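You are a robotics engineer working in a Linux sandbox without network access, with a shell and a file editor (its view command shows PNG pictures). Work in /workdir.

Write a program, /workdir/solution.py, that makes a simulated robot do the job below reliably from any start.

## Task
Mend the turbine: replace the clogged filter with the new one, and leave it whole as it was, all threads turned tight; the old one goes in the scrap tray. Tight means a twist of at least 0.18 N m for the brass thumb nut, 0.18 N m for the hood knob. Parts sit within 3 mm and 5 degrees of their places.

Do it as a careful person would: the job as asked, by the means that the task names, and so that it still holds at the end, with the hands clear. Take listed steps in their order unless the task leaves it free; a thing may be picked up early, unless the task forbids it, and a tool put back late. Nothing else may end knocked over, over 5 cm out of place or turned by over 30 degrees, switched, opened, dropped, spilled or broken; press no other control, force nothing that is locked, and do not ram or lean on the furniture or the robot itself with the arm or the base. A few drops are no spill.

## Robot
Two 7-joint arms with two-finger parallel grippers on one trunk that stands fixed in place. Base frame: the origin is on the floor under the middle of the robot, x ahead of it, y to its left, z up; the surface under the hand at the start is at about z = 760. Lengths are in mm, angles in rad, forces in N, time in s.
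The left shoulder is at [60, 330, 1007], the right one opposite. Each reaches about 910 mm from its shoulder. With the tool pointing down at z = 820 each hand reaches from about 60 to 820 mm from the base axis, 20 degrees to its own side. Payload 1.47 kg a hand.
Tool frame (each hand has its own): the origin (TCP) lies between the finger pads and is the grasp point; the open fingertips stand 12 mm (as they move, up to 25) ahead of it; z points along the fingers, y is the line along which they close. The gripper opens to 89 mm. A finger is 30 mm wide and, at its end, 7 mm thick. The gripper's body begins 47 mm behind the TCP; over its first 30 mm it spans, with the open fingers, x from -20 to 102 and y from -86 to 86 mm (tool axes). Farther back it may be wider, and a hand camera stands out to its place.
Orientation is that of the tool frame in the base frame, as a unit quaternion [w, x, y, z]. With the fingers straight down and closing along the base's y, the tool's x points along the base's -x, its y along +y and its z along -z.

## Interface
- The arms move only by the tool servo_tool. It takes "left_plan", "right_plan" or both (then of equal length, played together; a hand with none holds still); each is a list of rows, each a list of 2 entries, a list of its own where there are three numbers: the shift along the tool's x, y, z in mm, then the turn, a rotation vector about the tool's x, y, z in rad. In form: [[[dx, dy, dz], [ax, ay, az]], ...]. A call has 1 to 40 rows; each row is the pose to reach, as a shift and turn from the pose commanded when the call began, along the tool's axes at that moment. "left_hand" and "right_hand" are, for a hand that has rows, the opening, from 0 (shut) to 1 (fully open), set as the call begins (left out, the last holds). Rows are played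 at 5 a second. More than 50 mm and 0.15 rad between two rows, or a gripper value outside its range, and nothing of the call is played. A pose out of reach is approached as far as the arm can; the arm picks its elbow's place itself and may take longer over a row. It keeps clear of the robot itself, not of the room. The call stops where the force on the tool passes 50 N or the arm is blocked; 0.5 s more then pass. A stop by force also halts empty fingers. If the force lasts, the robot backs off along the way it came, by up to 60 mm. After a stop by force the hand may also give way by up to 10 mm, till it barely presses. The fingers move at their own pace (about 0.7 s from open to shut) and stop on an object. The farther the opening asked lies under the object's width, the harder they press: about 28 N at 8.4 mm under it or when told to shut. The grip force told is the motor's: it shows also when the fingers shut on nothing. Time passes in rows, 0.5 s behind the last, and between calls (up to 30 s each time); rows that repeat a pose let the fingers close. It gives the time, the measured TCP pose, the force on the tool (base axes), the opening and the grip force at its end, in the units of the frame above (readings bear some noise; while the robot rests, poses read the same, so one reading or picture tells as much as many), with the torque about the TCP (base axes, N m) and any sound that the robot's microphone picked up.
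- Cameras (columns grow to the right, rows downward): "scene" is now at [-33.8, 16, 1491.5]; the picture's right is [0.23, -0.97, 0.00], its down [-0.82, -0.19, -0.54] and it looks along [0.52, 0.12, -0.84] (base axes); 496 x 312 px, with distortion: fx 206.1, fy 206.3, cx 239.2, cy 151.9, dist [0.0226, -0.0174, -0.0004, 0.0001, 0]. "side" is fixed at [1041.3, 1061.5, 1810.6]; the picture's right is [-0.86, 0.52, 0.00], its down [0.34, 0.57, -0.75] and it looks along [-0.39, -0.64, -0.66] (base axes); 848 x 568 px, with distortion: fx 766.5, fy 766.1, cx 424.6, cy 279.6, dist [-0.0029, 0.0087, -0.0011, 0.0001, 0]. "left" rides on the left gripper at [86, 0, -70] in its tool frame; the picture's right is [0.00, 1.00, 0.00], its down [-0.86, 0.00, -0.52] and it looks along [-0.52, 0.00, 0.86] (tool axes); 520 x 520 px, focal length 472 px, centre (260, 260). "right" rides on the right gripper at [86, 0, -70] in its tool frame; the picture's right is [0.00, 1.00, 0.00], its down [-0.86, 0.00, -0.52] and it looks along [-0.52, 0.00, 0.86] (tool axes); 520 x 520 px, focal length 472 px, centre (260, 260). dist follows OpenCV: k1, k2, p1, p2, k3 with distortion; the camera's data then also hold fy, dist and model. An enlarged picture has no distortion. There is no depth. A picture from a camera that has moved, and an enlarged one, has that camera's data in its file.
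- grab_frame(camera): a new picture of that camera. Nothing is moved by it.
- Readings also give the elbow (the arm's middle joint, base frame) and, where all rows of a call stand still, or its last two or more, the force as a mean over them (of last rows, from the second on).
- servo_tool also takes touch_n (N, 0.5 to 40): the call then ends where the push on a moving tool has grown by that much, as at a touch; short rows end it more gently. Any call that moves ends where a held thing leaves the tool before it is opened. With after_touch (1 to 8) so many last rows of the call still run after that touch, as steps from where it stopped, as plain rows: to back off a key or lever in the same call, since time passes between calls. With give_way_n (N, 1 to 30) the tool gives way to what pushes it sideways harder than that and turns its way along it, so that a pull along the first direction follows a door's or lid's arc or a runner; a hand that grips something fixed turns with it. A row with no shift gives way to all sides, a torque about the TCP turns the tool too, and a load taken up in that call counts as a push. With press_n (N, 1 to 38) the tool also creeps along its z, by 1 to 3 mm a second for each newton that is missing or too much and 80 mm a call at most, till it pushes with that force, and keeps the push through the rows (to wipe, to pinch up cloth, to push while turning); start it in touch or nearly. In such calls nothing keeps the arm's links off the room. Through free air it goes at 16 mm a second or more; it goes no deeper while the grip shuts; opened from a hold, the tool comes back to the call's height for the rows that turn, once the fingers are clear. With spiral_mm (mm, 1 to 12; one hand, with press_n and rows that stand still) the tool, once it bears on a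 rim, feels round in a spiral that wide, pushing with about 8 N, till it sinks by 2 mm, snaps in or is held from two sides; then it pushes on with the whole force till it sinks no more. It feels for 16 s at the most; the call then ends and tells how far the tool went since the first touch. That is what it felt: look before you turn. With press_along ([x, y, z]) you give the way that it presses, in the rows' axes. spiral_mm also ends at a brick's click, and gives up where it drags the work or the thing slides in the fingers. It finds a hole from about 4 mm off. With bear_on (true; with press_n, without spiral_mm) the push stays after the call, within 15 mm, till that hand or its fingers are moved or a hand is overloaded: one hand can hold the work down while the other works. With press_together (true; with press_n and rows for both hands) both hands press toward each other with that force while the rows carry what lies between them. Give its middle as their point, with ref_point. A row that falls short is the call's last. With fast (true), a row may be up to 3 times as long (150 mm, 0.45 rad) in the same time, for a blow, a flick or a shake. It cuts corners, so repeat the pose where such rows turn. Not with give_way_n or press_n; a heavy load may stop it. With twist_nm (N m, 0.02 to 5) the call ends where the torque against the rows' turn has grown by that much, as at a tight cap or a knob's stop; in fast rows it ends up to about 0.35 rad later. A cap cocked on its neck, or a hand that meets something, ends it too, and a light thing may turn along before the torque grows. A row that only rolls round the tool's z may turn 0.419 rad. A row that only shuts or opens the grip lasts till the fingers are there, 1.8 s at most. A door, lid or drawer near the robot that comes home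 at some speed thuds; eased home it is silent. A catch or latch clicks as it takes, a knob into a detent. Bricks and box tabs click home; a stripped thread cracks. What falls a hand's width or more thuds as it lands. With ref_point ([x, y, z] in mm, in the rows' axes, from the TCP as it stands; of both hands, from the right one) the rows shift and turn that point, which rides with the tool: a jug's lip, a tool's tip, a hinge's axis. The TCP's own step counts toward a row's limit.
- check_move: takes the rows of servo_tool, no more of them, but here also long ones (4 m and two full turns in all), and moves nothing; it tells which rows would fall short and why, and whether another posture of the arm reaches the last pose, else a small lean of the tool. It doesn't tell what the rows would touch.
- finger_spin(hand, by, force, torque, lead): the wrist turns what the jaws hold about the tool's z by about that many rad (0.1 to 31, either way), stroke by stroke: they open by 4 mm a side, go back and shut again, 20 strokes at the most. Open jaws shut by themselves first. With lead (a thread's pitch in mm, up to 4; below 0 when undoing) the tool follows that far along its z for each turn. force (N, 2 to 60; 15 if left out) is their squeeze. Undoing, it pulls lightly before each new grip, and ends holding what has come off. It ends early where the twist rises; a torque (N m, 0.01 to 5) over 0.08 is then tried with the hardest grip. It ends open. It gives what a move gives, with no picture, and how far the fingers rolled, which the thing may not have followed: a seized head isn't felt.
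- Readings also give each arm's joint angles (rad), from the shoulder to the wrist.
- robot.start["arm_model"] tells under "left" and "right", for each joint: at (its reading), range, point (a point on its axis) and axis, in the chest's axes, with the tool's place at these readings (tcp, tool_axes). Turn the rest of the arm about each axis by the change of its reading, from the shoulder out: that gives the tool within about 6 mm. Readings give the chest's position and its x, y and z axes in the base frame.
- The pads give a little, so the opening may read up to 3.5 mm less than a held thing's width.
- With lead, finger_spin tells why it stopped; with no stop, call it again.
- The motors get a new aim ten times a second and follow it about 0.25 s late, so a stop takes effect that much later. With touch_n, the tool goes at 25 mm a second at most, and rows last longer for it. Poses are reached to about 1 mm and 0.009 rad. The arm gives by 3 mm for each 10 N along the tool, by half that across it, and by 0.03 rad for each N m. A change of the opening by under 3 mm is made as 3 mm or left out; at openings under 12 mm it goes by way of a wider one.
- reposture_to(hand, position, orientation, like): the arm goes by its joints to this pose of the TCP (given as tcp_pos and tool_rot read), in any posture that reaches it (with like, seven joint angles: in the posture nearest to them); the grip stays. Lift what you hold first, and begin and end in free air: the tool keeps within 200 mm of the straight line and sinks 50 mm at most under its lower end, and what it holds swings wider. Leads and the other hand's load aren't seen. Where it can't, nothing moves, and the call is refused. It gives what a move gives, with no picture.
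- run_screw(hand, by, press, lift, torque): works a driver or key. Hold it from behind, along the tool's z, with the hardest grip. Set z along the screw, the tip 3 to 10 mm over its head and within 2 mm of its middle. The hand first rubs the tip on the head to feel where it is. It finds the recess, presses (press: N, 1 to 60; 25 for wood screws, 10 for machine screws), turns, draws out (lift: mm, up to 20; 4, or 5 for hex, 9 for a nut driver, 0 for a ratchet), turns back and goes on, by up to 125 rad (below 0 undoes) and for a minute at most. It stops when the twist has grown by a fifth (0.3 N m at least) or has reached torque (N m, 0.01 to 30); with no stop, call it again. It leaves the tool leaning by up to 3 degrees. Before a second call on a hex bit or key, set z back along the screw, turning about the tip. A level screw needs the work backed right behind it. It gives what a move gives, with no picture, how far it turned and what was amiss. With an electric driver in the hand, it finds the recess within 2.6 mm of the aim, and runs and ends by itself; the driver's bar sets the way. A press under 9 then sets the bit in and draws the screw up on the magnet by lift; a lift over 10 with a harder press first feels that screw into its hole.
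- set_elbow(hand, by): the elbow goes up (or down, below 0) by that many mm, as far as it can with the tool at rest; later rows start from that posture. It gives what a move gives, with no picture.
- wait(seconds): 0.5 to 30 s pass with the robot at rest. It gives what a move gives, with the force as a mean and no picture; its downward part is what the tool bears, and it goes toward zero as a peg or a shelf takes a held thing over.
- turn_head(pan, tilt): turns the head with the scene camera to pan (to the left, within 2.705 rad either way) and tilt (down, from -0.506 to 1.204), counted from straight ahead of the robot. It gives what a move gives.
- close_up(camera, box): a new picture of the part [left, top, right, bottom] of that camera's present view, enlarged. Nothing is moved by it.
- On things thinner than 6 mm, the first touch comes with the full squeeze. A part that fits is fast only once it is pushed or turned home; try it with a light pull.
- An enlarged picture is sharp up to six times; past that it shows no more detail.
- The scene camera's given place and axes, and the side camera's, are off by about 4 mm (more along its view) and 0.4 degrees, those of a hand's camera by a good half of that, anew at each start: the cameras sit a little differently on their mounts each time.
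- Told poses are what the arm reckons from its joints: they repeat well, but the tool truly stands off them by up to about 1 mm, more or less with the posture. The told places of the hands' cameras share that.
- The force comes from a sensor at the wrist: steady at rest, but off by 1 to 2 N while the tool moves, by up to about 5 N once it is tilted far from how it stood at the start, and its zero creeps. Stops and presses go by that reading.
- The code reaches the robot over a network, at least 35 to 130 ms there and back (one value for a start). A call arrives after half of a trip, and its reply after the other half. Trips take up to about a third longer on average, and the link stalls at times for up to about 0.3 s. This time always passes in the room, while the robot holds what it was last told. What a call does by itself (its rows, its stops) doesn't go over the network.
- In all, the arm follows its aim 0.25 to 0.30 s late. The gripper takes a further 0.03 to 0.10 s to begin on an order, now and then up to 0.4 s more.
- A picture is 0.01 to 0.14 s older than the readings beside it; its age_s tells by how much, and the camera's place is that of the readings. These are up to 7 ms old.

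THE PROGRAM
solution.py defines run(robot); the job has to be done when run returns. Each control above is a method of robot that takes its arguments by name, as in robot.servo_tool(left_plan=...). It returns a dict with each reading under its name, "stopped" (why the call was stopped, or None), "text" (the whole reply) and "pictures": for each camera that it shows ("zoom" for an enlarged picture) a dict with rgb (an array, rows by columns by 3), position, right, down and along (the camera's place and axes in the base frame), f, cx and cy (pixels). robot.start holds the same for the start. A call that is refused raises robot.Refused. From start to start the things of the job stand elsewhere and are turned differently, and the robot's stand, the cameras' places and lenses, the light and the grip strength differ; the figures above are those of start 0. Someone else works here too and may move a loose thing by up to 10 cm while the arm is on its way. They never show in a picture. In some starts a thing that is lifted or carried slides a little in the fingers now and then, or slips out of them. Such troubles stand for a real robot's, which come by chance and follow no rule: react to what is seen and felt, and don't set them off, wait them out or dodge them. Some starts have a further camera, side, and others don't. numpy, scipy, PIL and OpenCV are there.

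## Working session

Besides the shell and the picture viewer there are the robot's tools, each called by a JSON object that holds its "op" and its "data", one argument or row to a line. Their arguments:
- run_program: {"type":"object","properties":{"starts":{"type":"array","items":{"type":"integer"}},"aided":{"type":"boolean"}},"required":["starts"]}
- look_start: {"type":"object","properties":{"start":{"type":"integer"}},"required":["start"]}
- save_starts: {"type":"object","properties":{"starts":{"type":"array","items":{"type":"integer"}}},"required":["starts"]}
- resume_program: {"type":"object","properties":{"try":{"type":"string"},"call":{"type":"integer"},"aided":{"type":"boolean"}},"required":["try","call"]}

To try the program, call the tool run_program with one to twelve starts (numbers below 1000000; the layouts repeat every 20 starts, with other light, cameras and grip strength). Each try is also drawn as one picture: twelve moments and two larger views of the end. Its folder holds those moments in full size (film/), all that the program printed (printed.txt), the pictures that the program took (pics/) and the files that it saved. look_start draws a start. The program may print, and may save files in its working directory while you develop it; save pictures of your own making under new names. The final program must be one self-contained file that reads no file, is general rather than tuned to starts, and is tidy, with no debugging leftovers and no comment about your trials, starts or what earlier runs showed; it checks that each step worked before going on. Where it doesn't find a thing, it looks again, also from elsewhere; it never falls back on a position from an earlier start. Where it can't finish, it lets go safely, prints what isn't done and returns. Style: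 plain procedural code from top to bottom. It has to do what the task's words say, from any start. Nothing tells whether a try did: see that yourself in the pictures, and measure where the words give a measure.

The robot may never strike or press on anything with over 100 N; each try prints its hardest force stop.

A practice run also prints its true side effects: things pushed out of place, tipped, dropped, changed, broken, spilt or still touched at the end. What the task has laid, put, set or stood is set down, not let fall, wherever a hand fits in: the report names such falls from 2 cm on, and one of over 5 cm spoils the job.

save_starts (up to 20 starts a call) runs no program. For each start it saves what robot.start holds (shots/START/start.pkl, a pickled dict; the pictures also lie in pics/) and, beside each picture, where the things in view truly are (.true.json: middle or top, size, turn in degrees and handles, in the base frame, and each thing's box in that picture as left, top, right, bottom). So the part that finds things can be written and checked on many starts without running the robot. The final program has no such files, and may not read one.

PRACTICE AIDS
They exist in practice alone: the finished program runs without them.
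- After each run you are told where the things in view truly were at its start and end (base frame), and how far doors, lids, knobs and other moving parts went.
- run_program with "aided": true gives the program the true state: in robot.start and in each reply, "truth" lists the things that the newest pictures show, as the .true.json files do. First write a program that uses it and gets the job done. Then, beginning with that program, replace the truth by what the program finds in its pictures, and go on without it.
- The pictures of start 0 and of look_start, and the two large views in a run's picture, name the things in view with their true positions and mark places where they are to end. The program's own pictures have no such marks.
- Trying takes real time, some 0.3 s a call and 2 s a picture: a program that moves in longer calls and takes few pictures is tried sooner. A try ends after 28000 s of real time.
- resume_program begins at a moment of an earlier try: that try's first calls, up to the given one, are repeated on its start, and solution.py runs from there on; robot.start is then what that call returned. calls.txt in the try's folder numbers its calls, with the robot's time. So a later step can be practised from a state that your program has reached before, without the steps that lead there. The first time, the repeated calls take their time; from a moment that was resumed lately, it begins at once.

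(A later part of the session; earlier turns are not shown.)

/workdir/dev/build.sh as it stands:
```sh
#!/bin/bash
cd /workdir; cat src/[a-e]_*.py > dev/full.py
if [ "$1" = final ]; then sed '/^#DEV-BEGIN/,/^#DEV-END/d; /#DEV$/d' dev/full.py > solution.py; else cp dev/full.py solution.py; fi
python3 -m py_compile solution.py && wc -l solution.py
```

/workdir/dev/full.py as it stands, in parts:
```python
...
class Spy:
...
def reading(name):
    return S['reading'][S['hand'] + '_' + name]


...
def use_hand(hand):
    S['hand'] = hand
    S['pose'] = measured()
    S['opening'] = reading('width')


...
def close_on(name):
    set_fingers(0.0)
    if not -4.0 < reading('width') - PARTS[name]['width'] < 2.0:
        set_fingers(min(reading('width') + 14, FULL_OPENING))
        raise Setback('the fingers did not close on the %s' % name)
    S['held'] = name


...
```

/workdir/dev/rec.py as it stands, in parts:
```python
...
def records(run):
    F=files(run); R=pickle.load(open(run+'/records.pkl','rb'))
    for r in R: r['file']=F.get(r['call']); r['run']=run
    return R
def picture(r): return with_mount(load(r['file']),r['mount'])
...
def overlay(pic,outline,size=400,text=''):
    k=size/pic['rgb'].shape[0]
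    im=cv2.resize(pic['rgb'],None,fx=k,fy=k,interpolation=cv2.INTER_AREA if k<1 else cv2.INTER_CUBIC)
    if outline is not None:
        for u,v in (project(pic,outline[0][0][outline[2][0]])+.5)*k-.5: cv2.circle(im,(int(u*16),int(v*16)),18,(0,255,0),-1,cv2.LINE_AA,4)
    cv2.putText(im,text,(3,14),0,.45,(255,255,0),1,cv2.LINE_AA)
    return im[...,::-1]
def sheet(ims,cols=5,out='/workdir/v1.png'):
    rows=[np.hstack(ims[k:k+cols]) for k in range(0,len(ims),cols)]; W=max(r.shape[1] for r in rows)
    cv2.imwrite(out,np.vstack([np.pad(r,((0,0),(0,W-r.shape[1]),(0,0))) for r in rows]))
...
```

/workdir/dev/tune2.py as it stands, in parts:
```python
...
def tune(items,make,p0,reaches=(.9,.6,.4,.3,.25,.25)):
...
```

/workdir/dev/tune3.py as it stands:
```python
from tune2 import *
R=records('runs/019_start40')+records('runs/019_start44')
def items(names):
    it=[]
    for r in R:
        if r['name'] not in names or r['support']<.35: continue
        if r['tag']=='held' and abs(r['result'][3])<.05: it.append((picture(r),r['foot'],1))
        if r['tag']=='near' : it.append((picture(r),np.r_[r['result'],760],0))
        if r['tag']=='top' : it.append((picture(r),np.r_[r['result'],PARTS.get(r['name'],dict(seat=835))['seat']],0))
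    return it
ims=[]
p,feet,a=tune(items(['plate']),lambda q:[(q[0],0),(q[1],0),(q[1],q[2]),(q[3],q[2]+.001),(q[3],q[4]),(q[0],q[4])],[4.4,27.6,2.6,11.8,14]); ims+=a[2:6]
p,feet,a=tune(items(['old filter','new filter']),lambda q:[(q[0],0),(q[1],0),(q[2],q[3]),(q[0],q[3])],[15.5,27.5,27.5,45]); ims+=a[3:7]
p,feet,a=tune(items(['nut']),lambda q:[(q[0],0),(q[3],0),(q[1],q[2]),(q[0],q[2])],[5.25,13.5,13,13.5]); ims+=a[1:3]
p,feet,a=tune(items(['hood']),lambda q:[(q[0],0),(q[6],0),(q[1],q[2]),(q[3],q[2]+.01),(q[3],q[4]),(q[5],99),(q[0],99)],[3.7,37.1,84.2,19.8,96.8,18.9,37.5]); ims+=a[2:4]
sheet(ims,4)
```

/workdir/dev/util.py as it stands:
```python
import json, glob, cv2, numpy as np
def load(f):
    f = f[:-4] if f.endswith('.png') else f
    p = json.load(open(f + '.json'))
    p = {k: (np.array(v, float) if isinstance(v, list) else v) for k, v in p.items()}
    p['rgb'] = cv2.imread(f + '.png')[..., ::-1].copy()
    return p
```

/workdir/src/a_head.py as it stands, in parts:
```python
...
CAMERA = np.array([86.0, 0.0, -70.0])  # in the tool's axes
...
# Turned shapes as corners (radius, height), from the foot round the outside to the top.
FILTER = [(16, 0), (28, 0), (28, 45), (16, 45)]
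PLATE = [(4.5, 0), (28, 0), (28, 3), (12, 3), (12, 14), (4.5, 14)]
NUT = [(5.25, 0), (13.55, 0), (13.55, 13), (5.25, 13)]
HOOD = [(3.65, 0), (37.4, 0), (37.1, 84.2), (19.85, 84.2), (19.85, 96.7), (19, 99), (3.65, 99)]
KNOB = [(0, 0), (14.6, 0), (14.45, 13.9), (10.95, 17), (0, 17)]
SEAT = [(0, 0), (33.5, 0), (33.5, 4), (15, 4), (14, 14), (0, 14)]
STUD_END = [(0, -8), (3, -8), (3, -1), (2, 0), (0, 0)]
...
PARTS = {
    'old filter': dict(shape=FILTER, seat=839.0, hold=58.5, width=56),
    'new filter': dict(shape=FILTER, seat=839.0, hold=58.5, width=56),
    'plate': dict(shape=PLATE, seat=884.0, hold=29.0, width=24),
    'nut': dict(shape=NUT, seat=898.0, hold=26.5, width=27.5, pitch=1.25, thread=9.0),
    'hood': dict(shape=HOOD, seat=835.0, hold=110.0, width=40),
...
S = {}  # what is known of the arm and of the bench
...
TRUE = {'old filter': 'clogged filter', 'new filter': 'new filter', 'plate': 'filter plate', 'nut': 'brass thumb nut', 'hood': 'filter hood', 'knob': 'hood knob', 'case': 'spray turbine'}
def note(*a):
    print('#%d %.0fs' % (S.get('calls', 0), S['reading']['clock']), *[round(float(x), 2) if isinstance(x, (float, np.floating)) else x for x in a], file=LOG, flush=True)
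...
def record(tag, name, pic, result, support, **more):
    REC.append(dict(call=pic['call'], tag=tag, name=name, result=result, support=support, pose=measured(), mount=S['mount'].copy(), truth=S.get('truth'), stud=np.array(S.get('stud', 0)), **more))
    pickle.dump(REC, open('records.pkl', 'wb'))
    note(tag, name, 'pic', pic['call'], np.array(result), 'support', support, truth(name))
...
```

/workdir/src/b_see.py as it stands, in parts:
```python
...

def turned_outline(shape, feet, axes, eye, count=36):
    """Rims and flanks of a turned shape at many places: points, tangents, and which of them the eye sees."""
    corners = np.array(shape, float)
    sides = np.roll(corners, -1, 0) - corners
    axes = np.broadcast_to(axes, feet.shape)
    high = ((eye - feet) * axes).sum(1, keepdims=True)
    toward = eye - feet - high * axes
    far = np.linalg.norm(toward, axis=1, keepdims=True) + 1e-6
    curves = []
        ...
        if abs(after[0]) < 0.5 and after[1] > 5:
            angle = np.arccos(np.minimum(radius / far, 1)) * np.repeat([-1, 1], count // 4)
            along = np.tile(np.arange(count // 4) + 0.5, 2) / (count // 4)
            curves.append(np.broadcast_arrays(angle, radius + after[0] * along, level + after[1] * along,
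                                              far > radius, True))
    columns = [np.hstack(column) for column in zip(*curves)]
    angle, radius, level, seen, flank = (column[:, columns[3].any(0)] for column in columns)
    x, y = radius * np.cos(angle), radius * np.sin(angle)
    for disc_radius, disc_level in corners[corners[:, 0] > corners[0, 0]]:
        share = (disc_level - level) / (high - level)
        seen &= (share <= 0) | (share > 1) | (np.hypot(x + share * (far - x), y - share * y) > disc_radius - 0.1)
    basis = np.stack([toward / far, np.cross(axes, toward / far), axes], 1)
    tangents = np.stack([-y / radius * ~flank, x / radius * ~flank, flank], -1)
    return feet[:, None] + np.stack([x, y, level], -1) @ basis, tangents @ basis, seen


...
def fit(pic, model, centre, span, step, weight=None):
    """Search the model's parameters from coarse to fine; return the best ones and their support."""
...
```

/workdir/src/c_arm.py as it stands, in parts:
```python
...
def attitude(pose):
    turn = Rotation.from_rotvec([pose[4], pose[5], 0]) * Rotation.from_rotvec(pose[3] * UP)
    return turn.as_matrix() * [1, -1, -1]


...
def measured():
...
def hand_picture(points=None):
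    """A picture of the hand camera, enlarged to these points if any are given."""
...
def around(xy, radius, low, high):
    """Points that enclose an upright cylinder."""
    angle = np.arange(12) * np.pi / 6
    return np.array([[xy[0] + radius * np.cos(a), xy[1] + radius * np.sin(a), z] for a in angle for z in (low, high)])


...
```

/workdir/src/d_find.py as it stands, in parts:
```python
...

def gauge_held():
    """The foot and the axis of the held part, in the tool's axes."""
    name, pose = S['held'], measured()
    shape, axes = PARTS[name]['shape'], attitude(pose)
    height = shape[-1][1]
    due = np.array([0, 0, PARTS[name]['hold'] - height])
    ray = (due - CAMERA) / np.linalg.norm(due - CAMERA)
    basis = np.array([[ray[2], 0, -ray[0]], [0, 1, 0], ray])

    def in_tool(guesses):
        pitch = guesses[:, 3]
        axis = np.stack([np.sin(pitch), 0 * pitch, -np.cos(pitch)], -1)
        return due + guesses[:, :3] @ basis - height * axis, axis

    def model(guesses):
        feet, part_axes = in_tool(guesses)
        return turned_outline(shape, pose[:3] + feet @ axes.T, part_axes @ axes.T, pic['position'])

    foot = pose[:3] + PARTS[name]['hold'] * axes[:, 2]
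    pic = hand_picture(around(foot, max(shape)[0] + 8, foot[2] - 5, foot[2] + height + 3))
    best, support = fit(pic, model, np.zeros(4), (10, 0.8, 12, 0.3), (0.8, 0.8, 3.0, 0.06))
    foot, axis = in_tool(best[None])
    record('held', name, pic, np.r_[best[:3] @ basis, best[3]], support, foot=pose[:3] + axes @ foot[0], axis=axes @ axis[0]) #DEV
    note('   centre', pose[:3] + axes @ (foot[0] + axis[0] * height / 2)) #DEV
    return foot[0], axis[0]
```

View /workdir/v1.png

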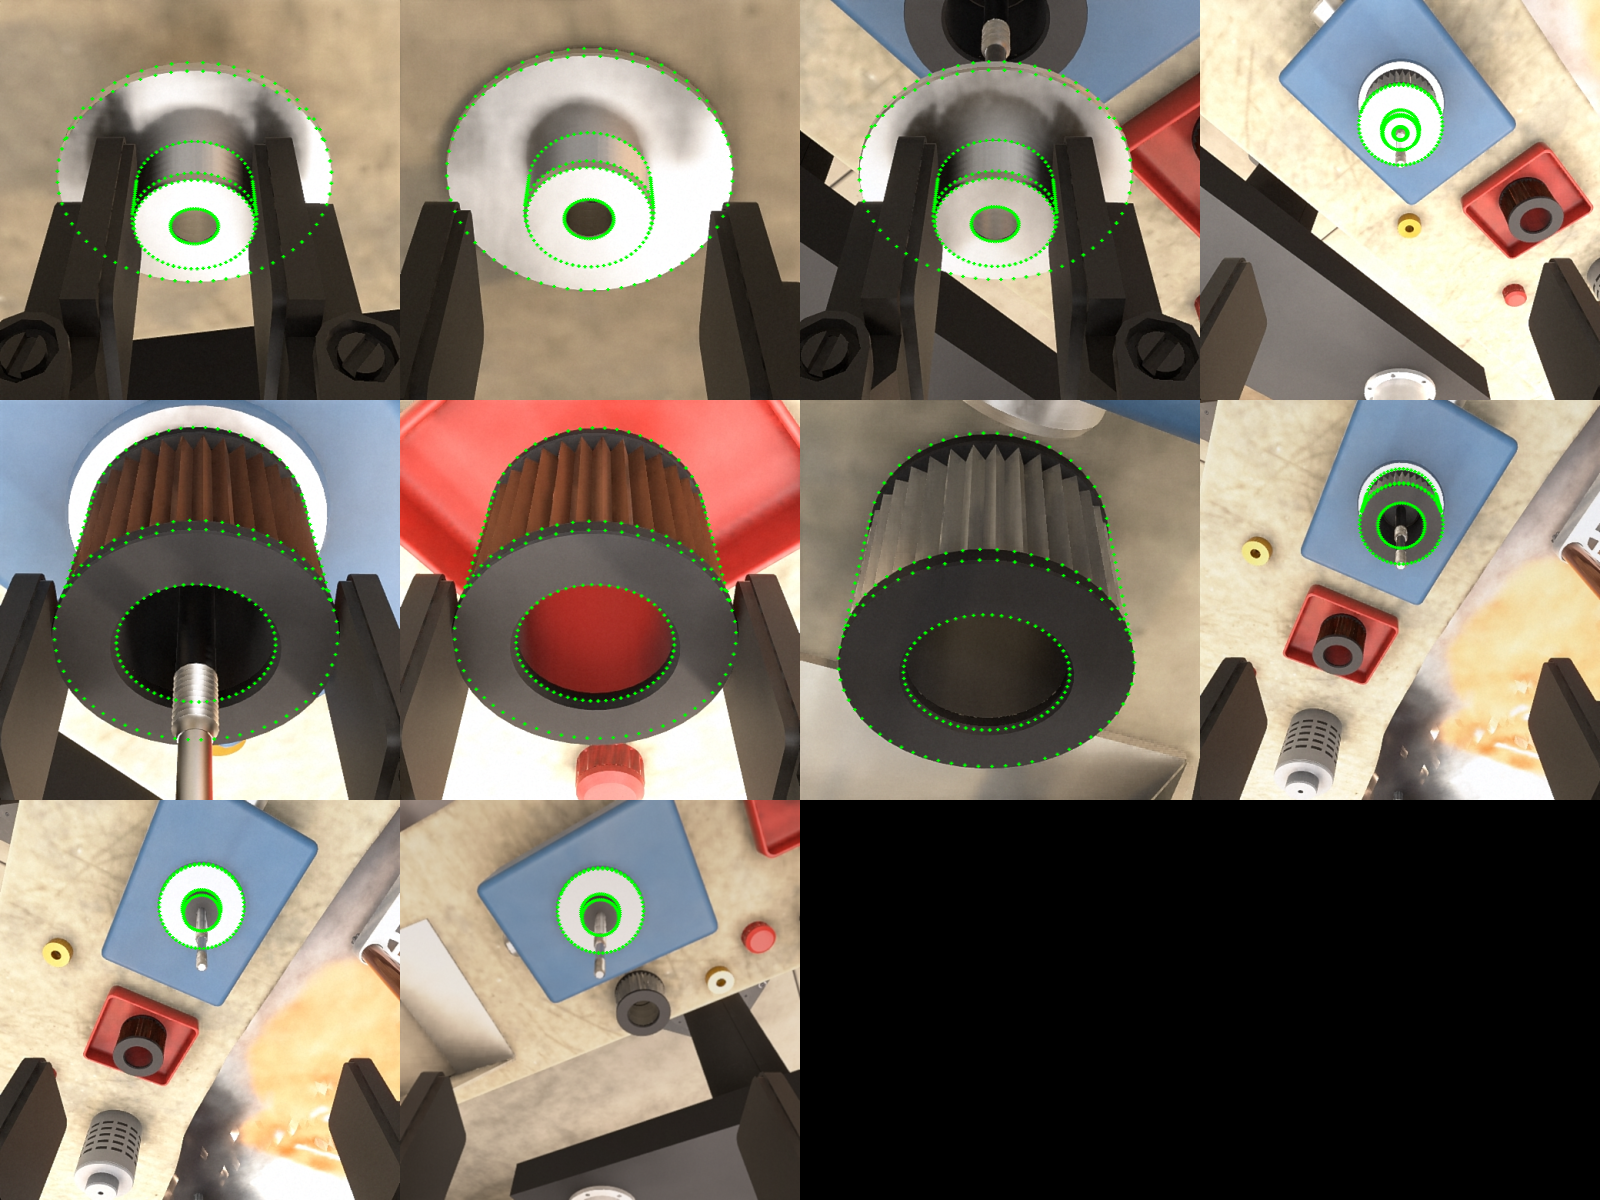

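```bash
cd /workdir; python3 - <<'EOF'
def sub(f,a,b):
    s=open(f).read(); assert s.count(a)==1,(f,a,s.count(a)); open(f,'w').write(s.replace(a,b))
A='src/a_head.py'
sub(A,"FILTER = [(16, 0), (28, 0), (28, 45), (16, 45)]","FILTER = [(15.9, 0), (27.9, 0), (27.9, 42), (27.9, 45), (15.9, 45)]")
sub(A,"PLATE = [(4.5, 0), (28, 0), (28, 3), (12, 3), (12, 14), (4.5, 14)]","PLATE = [(4.5, 0), (27.75, 0), (27.75, 3), (11.9, 3), (11.9, 12.5), (11.4, 14), (4.5, 14)]")
sub(A,"NUT = [(5.25, 0), (13.55, 0), (13.55, 13), (5.25, 13)]","NUT = [(5.28, 0), (13.6, 0), (13.6, 12.8), (5.28, 12.8)]")
sub(A,"HOOD = [(3.65, 0), (37.4, 0), (37.1, 84.2), (19.85, 84.2), (19.85, 96.7), (19, 99), (3.65, 99)]","HOOD = [(3.62, 0), (37.5, 0), (37.05, 84.15), (19.8, 84.15), (19.8, 96.65), (18.95, 99), (3.62, 99)]")
sub(A,"SEAT = [(0, 0), (33.5, 0), (33.5, 4), (15, 4), (14, 14), (0, 14)]","SEAT = [(0, 0), (33.1, 0), (33.1, 4), (15, 4), (13.7, 14.8), (0, 14.8)]")
D='src/d_find.py'
s=open(D).read(); i=s.index('def gauge_held():')
s=s[:i]+'''def fit_held(pic, pose, name):
    """The foot and the axis of a part between the fingers, in the tool's axes, and their support."""
    shape, axes = PARTS[name]['shape'], attitude(pose)
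    height = shape[-1][1]
    due = np.array([0, 0, PARTS[name]['hold'] - height])
    ray = (due - CAMERA) / np.linalg.norm(due - CAMERA)
    basis = np.array([[ray[2], 0, -ray[0]], [0, 1, 0], ray])

    def in_tool(guesses):
        pitch = guesses[:, 3]
        axis = np.stack([np.sin(pitch), 0 * pitch, -np.cos(pitch)], -1)
        return due + guesses[:, :3] @ basis - height * axis, axis

    def model(guesses):
        feet, part_axes = in_tool(guesses)
        return turned_outline(shape, pose[:3] + feet @ axes.T, part_axes @ axes.T, pic['position'])

    best, support = fit(pic, model, np.zeros(4), (10, 0.8, 12, 0.3), (0.8, 0.8, 3.0, 0.06))
    foot, axis = in_tool(best[None])
    return foot[0], axis[0], support


def gauge_held():
    """See how the held part sits in the fingers."""
    name, pose = S['held'], measured()
    shape, axes = PARTS[name]['shape'], attitude(pose)
    foot = pose[:3] + PARTS[name]['hold'] * axes[:, 2]
    pic = hand_picture(around(foot, max(shape)[0] + 8, foot[2] - 5, foot[2] + shape[-1][1] + 3))
    foot, axis, support = fit_held(pic, pose, name)
    record('held', name, pic, np.r_[foot - [0, 0, PARTS[name]['hold']], axis[0]], support, foot=pose[:3] + axes @ foot, axis=axes @ axis) #DEV
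    note('   centre', pose[:3] + axes @ (foot + axis * shape[-1][1] / 2)) #DEV
    return foot, axis
'''
open(D,'w').write(s)
EOF
dev/build.sh; cat > dev/evheld.py <<'EOF'
from rec import *
import time
ims=[]
for a in sys.argv[2:]:
  for run in glob.glob('/workdir/runs/'+a):
    for r in records(run):
        if r['tag']!='held' or (sys.argv[1]!='all' and sys.argv[1] not in r['name']): continue
        p=picture(r); t0=time.time(); foot,axis,s=fit_held(p,r['pose'],r['name']); A=attitude(r['pose']); sh=PARTS[r['name']]['shape']
        c=r['pose'][:3]+A@(foot+axis*sh[-1][1]/2)
        T=[t for t in r['truth'] if t['name']==TRUE[r['name']] and 'centre' in t]
        print(run[-3:],r['call'],r['name'],'%.2f'%s,foot-[0,0,PARTS[r['name']]['hold']],'pitch %.3f'%axis[0],'err',c-T[0]['centre'] if T else None,T[0]['tilt'] if T else '','%.1fs'%(time.time()-t0))
        ims.append(overlay(p,turned_outline(sh,(r['pose'][:3]+A@foot)[None],A@axis,p['position']),380,'%s %d'%(run[-3:],r['call'])))
sheet(ims[:12],4)
EOF
python3 dev/evheld.py all 019_*
```

```text
842 solution.py
t44 38 knob 0.70 [ 0.24 -0.85  0.53] pitch -0.015 err [ 0.3  -1.3  -0.03] 0 0.6s
t44 47 knob 0.71 [ 1.22 -0.78  0.17] pitch -0.009 err [-0.32 -0.2  -0.87] 0 0.6s
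t44 62 hood 0.46 [0.4  0.1  0.73] pitch -0.007 err [ 0.49 -0.66 -1.03] 0 0.9s
t44 65 hood 0.54 [0.   0.   0.55] pitch 0.000 err [ 0.22 -0.34 -0.35] 0 0.9s
t44 80 nut 0.64 [ 0.81 -0.45 -1.15] pitch -0.007 err [-0.01 -1.34 -0.35] 0 0.6s
t44 99 nut 0.81 [-0.6   0.    2.95] pitch 0.006 err [-0.61 -0.33  0.35] 0 0.6s
t44 114 plate 0.50 [-1.21  0.2   0.91] pitch 0.000 err [-0.81  0.48 -0.91] 0 0.9s
t44 117 plate 0.56 [-0.91  0.    0.68] pitch 0.000 err [-0.39  0.11 -0.39] 0 0.9s
t44 134 old filter 0.57 [-1.86 -0.15  3.2 ] pitch 0.000 err [-1.54 -0.16 -3.31] 0 0.6s
t44 139 old filter 0.56 [-1.54  0.15  1.53] pitch 0.015 err [-0.67  0.87 -1.73] 0 0.6s
t44 160 new filter 0.51 [-1.27  0.25  3.53] pitch 0.000 err [-1.47  0.44 -3.94] 0 0.6s
t44 183 plate 0.61 [-0.76  0.35  0.83] pitch 0.000 err [ 0.16 -0.67 -0.43] 0 0.9s
t40 38 knob 0.68 [0.76 1.45 0.47] pitch 0.004 err [-1.01 -1.19  0.43] 0 0.6s
t40 47 knob 0.68 [-1.6   1.08  0.62] pitch 0.007 err [-0.4  -1.31  0.48] 1 0.6s
t40 62 hood 0.52 [-0.07 -0.3  -0.07] pitch 0.000 err [-0.62 -0.56 -0.73] 0 0.8s
t40 65 hood 0.60 [0.21 0.9  0.22] pitch 0.000 err [-0.48 -0.57 -0.32] 0 0.8s
t40 80 nut 0.67 [ 1.05  0.98 -1.21] pitch 0.009 err [-0.5  -1.2   0.21] 0 0.6s
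t40 89 nut 0.67 [ 1.62  0.73 -0.53] pitch 0.017 err [-1.02 -1.35  0.14] 1 0.5s
t40 104 plate 0.51 [-1.01  0.05  0.68] pitch 0.007 err [-1.81 -1.14 -1.08] 0 0.9s
t40 107 plate 0.61 [-0.18  1.1  -0.07] pitch 0.007 err [-1.52 -0.69 -1.12] 0 0.9s
t40 126 old filter 0.56 [-1.24  0.05  0.93] pitch 0.019 err [-1.7  -1.47 -0.54] 0 0.6s
t40 131 old filter 0.59 [-1.46 -0.05  2.81] pitch 0.000 err [-1.45 -2.07 -3.41] 0 0.6s
t40 156 new filter 0.55 [2.21 0.15 2.28] pitch -0.131 err [-1.1  -1.12 -1.17] 8 0.6s
t40 183 plate 0.63 [-1.09 -0.05  0.82] pitch 0.004 err [-1.33 -1.5  -0.52] 0 0.9s
t40 210 nut 0.72 [ 0.95 -0.83 -0.14] pitch -0.013 err [-2.19 -0.68  1.04] 0 0.5s
t40 244 hood 0.62 [-0.82 -0.2  -0.33] pitch 0.000 err [-1.09 -1.52  0.12] 0 0.8s
t40 267 knob 0.70 [ 2.51 -1.08  0.63] pitch 0.000 err [-1.79 -1.49 -0.85] 0 0.6s
```

```bash
cd /workdir; python3 dev/evheld.py filter 019_* >/dev/null; python3 - <<'EOF'
import sys; sys.path.insert(0,'/workdir/dev')
from rec import *
ims=[]
for run,c in (('runs/019_start44',134),('runs/019_start44',160)):
    r=[r for r in records(run) if r['call']==c][0]; p=picture(r); p['rgb']=(255*(p['rgb']/255.)**.6).astype(np.uint8)
    foot,axis,s=fit_held(p,r['pose'],r['name']); A=attitude(r['pose'])
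    ims.append(overlay(p,turned_outline(FILTER,(r['pose'][:3]+A@foot)[None],A@axis,p['position']),780))
sheet(ims,2)
EOF
```

```text
(no output)
```

View /workdir/v1.png

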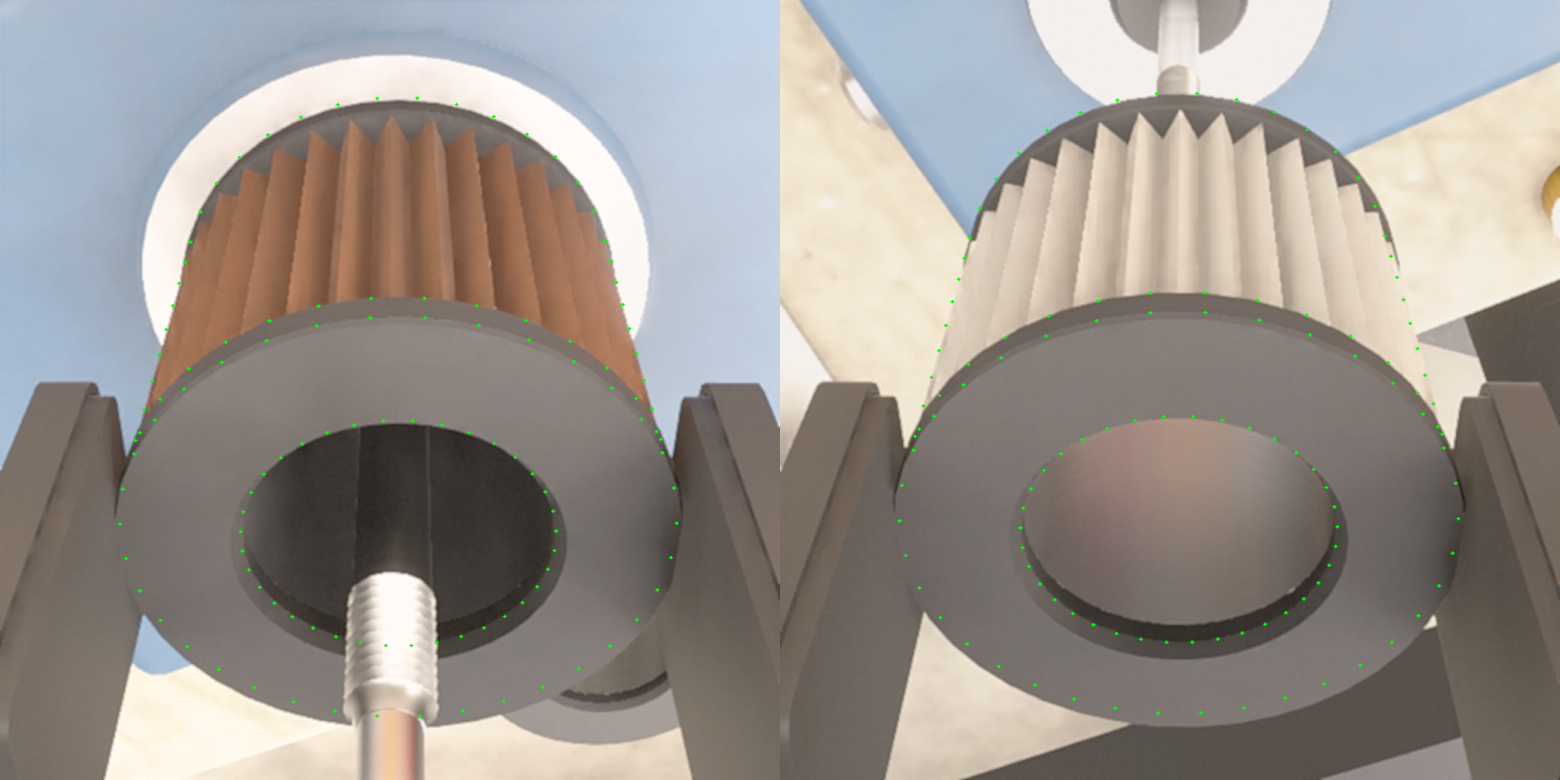

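```bash
cd /workdir; python3 - <<'EOF'
import re
def sub(f,a,b):
    s=open(f).read(); assert s.count(a)==1,(f,a,s.count(a)); open(f,'w').write(s.replace(a,b))
A='src/a_head.py';B='src/b_see.py'
sub(A,"FILTER = [(15.9, 0), (27.9, 0), (27.9, 42), (27.9, 45), (15.9, 45)]","FILTER = [(15.8, 1.4), (27.9, 1.4), (27.9, 42), (27.9, 43.6), (27.4, 45), (16.3, 45), (15.8, 43.6)]")
sub(B,"""    for disc_radius, disc_level in corners[corners[:, 0] > corners[0, 0]]:
        share = (disc_level - level) / (high - level)
        seen &= (share <= 0) | (share > 1) | (np.hypot(x + share * (far - x), y - share * y) > disc_radius - 0.1)
""","""    in_bore = radius == corners[0, 0]
    for disc_radius, disc_level in corners[corners[:, 0] > corners[0, 0]]:
        share = (disc_level - level) / (high - level)
        passes = np.hypot(x + share * (far - x), y - share * y) > disc_radius - 0.1
        seen &= in_bore | passes | (share <= 0) | (share > 1)
""")
sub(B,"def turned_outline(",'''def radius_of(shape):
    return max(radius for radius, _ in shape)


def height_of(shape):
    return max(level for _, level in shape)


def turned_outline(''')
import glob
for f in glob.glob('src/*.py')+['dev/evheld.py']:
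    s=open(f).read()
    s=s.replace("shape[-1][1]","height_of(shape)").replace("sh[-1][1]","height_of(sh)").replace("max(shape)[0]","radius_of(shape)")
    s=re.sub(r"max\((PARTS\[\w+\]\['shape'\])\)\[0\]",r"radius_of(\1)",s)
    open(f,'w').write(s)
EOF
dev/build.sh; python3 dev/evheld.py filter 019_*; cat > dev/tune4.py <<'EOF'
exec(open('dev/tune3.py').read().split('ims=[]')[0])
p,feet,a=tune(items(['old filter','new filter']),lambda q:[(q[0],q[6]),(q[1],q[6]),(q[1],q[2]),(q[1],q[3]),(q[4],45),(q[5],45),(q[0],q[7])],[15.8,27.9,42,43.6,27.4,16.3,1.4,43.6],reaches=(.3,.25,.2,.2))
sheet(a[:8],4)
EOF
python3 dev/tune4.py
```

```text
852 solution.py
t44 134 old filter 0.53 [-0.81 -0.1   0.5 ] pitch 0.011 err [-0.41 -0.79 -0.6 ] 0 0.9s
t44 139 old filter 0.55 [-0.74  0.1   0.57] pitch 0.011 err [-0.22  0.3  -0.77] 0 0.9s
t44 160 new filter 0.54 [0.02 0.25 0.54] pitch 0.011 err [-0.1  -0.26 -0.94] 0 0.9s
t40 126 old filter 0.52 [-0.37  0.05  0.14] pitch 0.011 err [-1.23 -0.96  0.26] 0 0.9s
t40 131 old filter 0.60 [-0.54 -0.05 -0.04] pitch 0.011 err [-0.71 -1.16 -0.56] 0 0.9s
t40 156 new filter 0.55 [3.28 0.25 1.11] pitch -0.138 err [-0.41 -0.52 -0.02] 8 0.8s
[16.   27.83 41.54 44.33 27.57 16.38  1.2  43.19] med res 0.037 dz [ 0.02  0.11  0.3   3.58  1.81  0.01  0.36 -0.32 -0.3   1.39  3.59  0.05  3.39 -0.49]
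```

```bash
cd /workdir; sed -i 's/^FILTER = .*/FILTER = [(16, 1.2), (27.85, 1.2), (27.85, 41.6), (27.85, 44.3), (27.55, 45), (16.4, 45), (16, 43.2)]/' src/a_head.py; dev/build.sh; python3 dev/evheld.py filter 019_*; grep -E "^   #(39|4[0-5]|8[1-9]|9[0-8]) " runs/019_start44/log.txt | cut -c1-330; echo;  grep -E "^   #(21[3-9]|22[0-2]|27[0-8]) " runs/019_start40/log.txt | cut -c1-330
```

```text
852 solution.py
t44 134 old filter 0.60 [-0.94 -0.1   0.72] pitch 0.007 err [-0.6  -0.7  -0.83] 0 0.8s
t44 139 old filter 0.62 [-0.87  0.1   0.8 ] pitch 0.007 err [-0.35  0.49 -1.  ] 0 0.9s
t44 160 new filter 0.60 [0.15 0.25 0.6 ] pitch 0.004 err [-0.13 -0.25 -1.  ] 0 0.8s
t40 126 old filter 0.58 [-0.4  0.   0.2] pitch 0.007 err [-1.35 -1.01  0.2 ] 0 0.9s
t40 131 old filter 0.66 [-0.61 -0.1   0.26] pitch 0.007 err [-0.85 -1.25 -0.86] 0 0.9s
t40 156 new filter 0.62 [2.9  0.2  1.61] pitch -0.142 err [-0.76 -0.82 -0.53] 8 0.9s
   #39 74s finge {'by': -3, 'force': 15, 'torque': 0.45, 'lead': np.float64(-1.0)} [575.2, 70.5, 961.4] j7 1.44 F [-0.1, 0.2, 0.2] Tz 0.01 w 44.4  {'fingers rolled': -3.002, 'strokes': 2}
   #40 148s finge {'by': -31, 'force': 15, 'torque': 0.08, 'lead': np.float64(-1.0)} [574.6, 70.0, 964.4] j7 2.79 F [-0.1, 0.1, 0.2] Tz 0.0 w 44.4  {'fingers rolled': -17.104, 'strokes': 6}
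   #41 221s finge {'by': -31, 'force': 15, 'torque': 0.08, 'lead': np.float64(-1.0)} [574.6, 70.0, 966.8] j7 2.78 F [-0.3, 0.3, 0.3] Tz 0.0 w 44.0  {'fingers rolled': -15.708, 'strokes': 6}
   #42 238s finge {'by': -31, 'force': 15, 'torque': 0.08, 'lead': np.float64(-1.0)} [575.2, 69.4, 972.4] j7 2.78 F [-0.5, 0.2, 0.2] Tz 0.0 w 28.7 it has come off its thread and is still held {'fingers rolled': -3.142, 'strokes': 2}
   #43 239s servo  [575.2, 69.4, 972.2] j7 2.78 F [-0.4, 0.0, 0.1] Tz 0.0 w 28.7  
   #44 241s servo {'touch_n': 5.0} [574.9, 69.4, 978.1] j7 2.78 F [-0.4, 0.1, 0.4] Tz 0.0 w 28.7  
   #45 242s servo {'touch_n': 8.0} [574.7, 69.4, 980.3] j7 2.78 F [-0.2, 0.1, 0.4] Tz 0.0 w 28.7  
   #81 315s finge {'by': -3, 'force': 15, 'torque': 0.45, 'lead': np.float64(-1.25)} [575.2, 70.4, 925.3] j7 1.43 F [0.0, 0.0, 0.4] Tz 0.01 w 41.7  {'fingers rolled': -3.002, 'strokes': 2}
   #82 388s finge {'by': -31, 'force': 15, 'torque': 0.08, 'lead': np.float64(-1.25)} [575.2, 69.8, 929.4] j7 2.76 F [0.1, 0.1, 0.5] Tz 0.0 w 41.7  {'fingers rolled': -17.104, 'strokes': 6}
   #83 462s finge {'by': -31, 'force': 15, 'torque': 0.08, 'lead': np.float64(-1.25)} [575.1, 69.5, 933.0] j7 2.77 F [0.4, -0.1, 0.6] Tz 0.01 w 42.0  {'fingers rolled': -15.708, 'strokes': 6}
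   #84 519s finge {'by': -31, 'force': 15, 'torque': 0.08, 'lead': np.float64(-1.25)} [575.2, 69.8, 933.9] j7 0.00 F [0.4, -0.1, 0.9] Tz 0.0 w 40.5 the twist at the wrist rose to the torque asked for {'fingers rolled': -6.493, 'strokes': 7}
   #85 520s servo  [575.2, 69.8, 934.0] j7 0.00 F [0.3, -0.1, 1.0] Tz 0.01 w 27.2  
   #86 522s servo {'touch_n': 5.0} [575.2, 69.8, 934.0] j7 0.00 F [-0.1, 0.0, 1.0] Tz 0.02 w 27.2 stopped in row 5 (left hand): the force on the tool changed by as much as was asked; the commanded pose now lies on the row's line, as far along as the tool got 
   #87 522s servo  [575.2, 69.8, 934.0] j7 0.00 F [0.0, 0.0, 0.8] Tz 0.02 w 27.2  
   #88 536s finge {'by': -3, 'force': 15, 'torque': 0.45, 'lead': np.float64(-1.25)} [575.4, 70.2, 933.9] j7 0.86 F [0.6, -0.2, 0.9] Tz 0.0 w 41.7 the twist at the wrist rose to the torque asked for {'fingers rolled': -0.785, 'strokes': 2}
   #89 548s finge {'by': -31, 'force': 15, 'torque': 0.08, 'lead': np.float64(-1.25)} [574.9, 70.0, 933.9] j7 1.02 F [0.5, -0.1, 0.7] Tz 0.01 w 41.1 the twist at the wrist rose to the torque asked for {'fingers rolled': -0.035, 'strokes': 2}
   #90 549s servo  [575.0, 70.0, 933.9] j7 1.02 F [0.6, -0.2, 0.9] Tz 0.01 w 28.1  
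   #91 551s servo {'touch_n': 5.0} [574.9, 70.0, 933.9] j7 1.02 F [0.5, 0.0, 0.6] Tz 0.01 w 28.1 stopped in row 5 (left hand): the force on the tool changed by as much as was asked; the commanded pose now lies on the row's line, as far along as the tool got 
   #92 552s servo  [574.9, 70.0, 933.9] j7 1.02 F [0.4, 0.0, 0.6] Tz 0.01 w 28.1  
   #93 571s finge {'by': -3, 'force': 15, 'torque': 0.45, 'lead': np.float64(-1.25)} [574.8, 69.3, 934.5] j7 1.89 F [0.6, 0.0, 0.9] Tz 0.01 w 42.3  {'fingers rolled': -3.002, 'strokes': 3}
   #94 627s finge {'by': -31, 'force': 15, 'torque': 0.08, 'lead': np.float64(-1.25)} [574.2, 69.8, 941.2] j7 2.77 F [0.5, -0.2, 0.1] Tz 0.0 w 28.1 it has come off its thread and is still held {'fingers rolled': -10.315, 'strokes': 6}
   #95 628s servo  [574.1, 69.9, 941.0] j7 2.77 F [0.4, -0.2, 0.2] Tz 0.0 w 28.1  
   #96 630s servo {'touch_n': 5.0} [574.1, 69.9, 947.1] j7 2.77 F [0.4, -0.2, 0.0] Tz 0.01 w 28.1  
   #97 632s servo {'touch_n': 8.0} [574.4, 70.2, 981.2] j7 2.78 F [0.5, -0.2, 0.3] Tz 0.0 w 28.1  
   #98 636s servo  [430.4, -0.8, 821.4] j7 2.34 F [0.2, -0.1, 0.1] Tz 0.01 w 27.5  

   #213 739s servo {'touch_n': 3.0} [423.9, 70.1, 933.3] j7 -2.64 F [1.3, 0.8, 0.1] Tz 0.01 w 27.6 stopped in row 22 (right hand): the force on the tool changed by as much as was asked; the commanded pose now lies on the row's line, as far along as the tool g 
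   #214 746s servo {'press_n': 4.0, 'twist_nm': 0.25} [424.5, 69.7, 932.2] j7 1.75 F [1.4, -1.9, 2.8] Tz 0.01 w 27.6  
   #215 748s servo  [424.5, 69.8, 932.2] j7 1.75 F [3.4, -1.1, -4.1] Tz -0.04 w 27.6  
   #216 750s servo  [424.5, 69.7, 932.2] j7 1.75 F [1.5, -2.1, 1.0] Tz -0.05 w 27.6  
   #217 751s servo  [424.4, 70.7, 932.2] j7 1.75 F [1.1, 0.7, 0.3] Tz 0.0 w 39.6  
   #218 757s servo  [423.2, 70.1, 932.7] j7 -1.89 F [1.2, 0.8, 0.2] Tz -0.02 w 39.6  
   #219 821s finge {'by': 31, 'force': 15, 'torque': 0.3, 'lead': np.float64(1.25)} [424.6, 70.2, 928.7] j7 2.67 F [1.5, 0.8, 0.3] Tz -0.01 w 42.0  {'fingers rolled': 20.595, 'strokes': 7}
   #220 881s finge {'by': 31, 'force': 15, 'torque': 0.3, 'lead': np.float64(1.25)} [425.2, 71.5, 926.3] j7 2.68 F [1.3, 1.0, 0.1] Tz -0.02 w 42.0  {'fingers rolled': 15.708, 'strokes': 6}
   #221 914s finge {'by': 31, 'force': 15, 'torque': 0.3, 'lead': np.float64(1.25)} [424.9, 70.3, 926.0] j7 0.67 F [1.3, 0.9, 0.2] Tz 0.0 w 42.0 the twist at the wrist rose to the torque asked for {'fingers rolled': 2.443, 'strokes': 4}
   #222 915s servo  [424.9, 70.3, 926.0] j7 0.67 F [1.3, 0.9, 0.2] Tz 0.0 w 42.0  
   #270 995s servo {'touch_n': 3.0} [425.8, 70.1, 967.0] j7 -1.88 F [1.7, 1.2, 0.3] Tz 0.0 w 28.8 stopped in row 6 (right hand): the force on the tool changed by as much as was asked; the commanded pose now lies on the row's line, as far along as the tool go 
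   #271 1003s servo {'press_n': 4.0, 'twist_nm': 0.25} [424.9, 71.0, 966.3] j7 2.52 F [-0.7, -0.2, 3.9] Tz 0.01 w 28.8  
   #272 1005s servo  [425.0, 71.0, 966.3] j7 2.52 F [0.6, 3.4, -2.7] Tz -0.03 w 28.8  
   #273 1006s servo  [425.0, 71.0, 966.3] j7 2.52 F [-0.8, 1.7, 2.1] Tz -0.02 w 28.8  
   #274 1007s servo  [426.0, 70.1, 965.4] j7 2.52 F [1.3, 0.8, 0.3] Tz -0.01 w 42.0  
   #275 1014s servo  [424.1, 68.2, 964.9] j7 -1.22 F [0.8, 1.0, 0.2] Tz -0.03 w 42.0  
   #276 1076s finge {'by': 31, 'force': 15, 'torque': 0.3, 'lead': np.float64(1.0)} [424.8, 69.4, 962.0] j7 2.66 F [1.4, 1.1, 0.2] Tz 0.01 w 44.8  {'fingers rolled': 19.897, 'strokes': 7}
   #277 1144s finge {'by': 31, 'force': 15, 'torque': 0.3, 'lead': np.float64(1.0)} [425.1, 70.2, 960.6] j7 -0.02 F [1.1, 0.8, 0.6] Tz -0.02 w 44.8 the twist at the wrist rose to the torque asked for {'fingers rolled': 13.631, 'strokes': 7}
   #278 1145s servo  [425.1, 70.2, 960.6] j7 -0.02 F [1.1, 0.8, 0.6] Tz -0.01 w 44.8  
```

```bash
cd /workdir; cat > dev/probe.py <<'EOF'


def run(robot):
    robot = Spy(robot)
    S.update(robot=robot, reading=robot.start, held=None, mount=np.zeros(6), loose={}, stack=[])
    use_hand('left')
    close_on('nut')
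    start = S['pose'].copy()
    for k in range(1, 14):
        S['reading'] = robot.servo_tool(left_plan=[[[0, 0, -1.0], [0, 0, 0]]] * 4)
        print(k, reading('tcp_pos'), reading('ft_force'), reading('wrist_torque'))
        if reading('tcp_pos')[2] > start[2] + 4: break
EOF
cat dev/full.py dev/probe.py > solution.py; grep -A12 -m1 "" runs/018_start40/log.txt | cut -c1-250
```

```text
   #1 505s servo  [424.6, 70.3, 933.2] j7 -1.04 F [0.8, 0.1, 0.2] Tz 0.0 w 27.2  
   #2 508s servo {'touch_n': 8.0} [424.6, 70.0, 941.4] j7 -1.03 F [0.6, -0.1, -0.7] Tz 0.0 w 27.2  
#2 508s True
#3 508s TRUE [425.0, 70.0, 921.0] tilt 0 z [915.0, 928.0]
```

{"op": "resume_program", "data": {
  "try": "019_start44",
  "call": 84,
  "aided": true
}}

```text
start 44: the program ran to its end; ended at 539 s after 14 calls; force stops 0; side effects: st nut is still touched; picture: runs/020_start44/film.png
truly, at the start (base frame, mm): new filter middle [452.0, 84.0, 782.0], turned -172.0 degrees; filter hood middle [575.0, 70.0, 884.0], turned -90.0 degrees; hood knob middle [575.0, 70.0, 942.0], turned -90.0 degrees; scrap tray top [590.0, -120.0, 764.0], turned -90.0 degrees; scrap tray middle [590.0, -120.0, 772.0], turned -90.0 degrees
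truly, at the end (base frame, mm): new filter middle [452.0, 84.0, 782.0], turned -172.0 degrees; filter plate middle [575.0, 70.0, 891.0], turned -90.0 degrees; filter hood middle [450.0, -130.0, 809.0], turned -113.0 degrees; brass thumb nut middle [575.0, 70.0, 913.0], turned 151.0 degrees; hood knob middle [460.0, -50.0, 768.0], turned 98.0 degrees; clogged filter middle [575.0, 70.0, 862.0], turned -90.0 degrees; scrap tray top [590.0, -120.0, 764.0], turned -90.0 degrees; spray turbine middle [575.0, 77.0, 851.0], turned -90.0 degrees; rack pole middle [748.0, 92.0, 874.0], turned 161.0 degrees; scrap tray middle [590.0, -120.0, 772.0], turned -90.0 degrees; rack pole middle [734.0, 268.0, 874.0], turned -152.0 degrees; spray turbine leaflet middle [554.0, 458.0, 893.0], turned -96.0 degrees
1 [575.1, 69.6, 934.0] [1.1, -0.6, -2.0] [0.0, 0.01, 0.02]
2 [575.1, 69.6, 934.0] [0.8, -0.6, -5.2] [0.0, 0.01, 0.02]
3 [575.1, 69.6, 934.0] [0.7, -0.7, -8.4] [0.02, 0.0, 0.03]
4 [575.1, 69.6, 934.0] [1.1, -1.0, -10.6] [0.02, 0.0, 0.03]
5 [575.1, 69.6, 934.0] [2.0, -1.4, -12.2] [0.0, -0.02, 0.04]
6 [575.1, 69.6, 934.0] [2.7, -1.8, -13.6] [-0.01, -0.03, 0.04]
7 [575.1, 69.9, 935.7] [1.4, -1.0, -12.7] [0.02, -0.02, 0.01]
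8 [575.1, 70.0, 935.7] [2.4, -1.4, -13.7] [0.0, -0.02, 0.01]
9 [575.1, 70.0, 935.7] [3.2, -1.7, -15.2] [-0.04, -0.03, 0.0]
10 [574.9, 70.0, 935.9] [3.3, -1.9, -16.3] [-0.04, -0.03, 0.0]
11 [574.4, 70.2, 936.5] [3.3, -1.9, -18.5] [-0.03, 0.04, 0.02]
12 [574.8, 70.1, 937.5] [2.5, -1.9, -18.4] [-0.01, 0.03, 0.02]
13 [574.6, 70.3, 938.2] [3.0, -1.9, -18.2] [-0.01, 0.01, 0.02]
```

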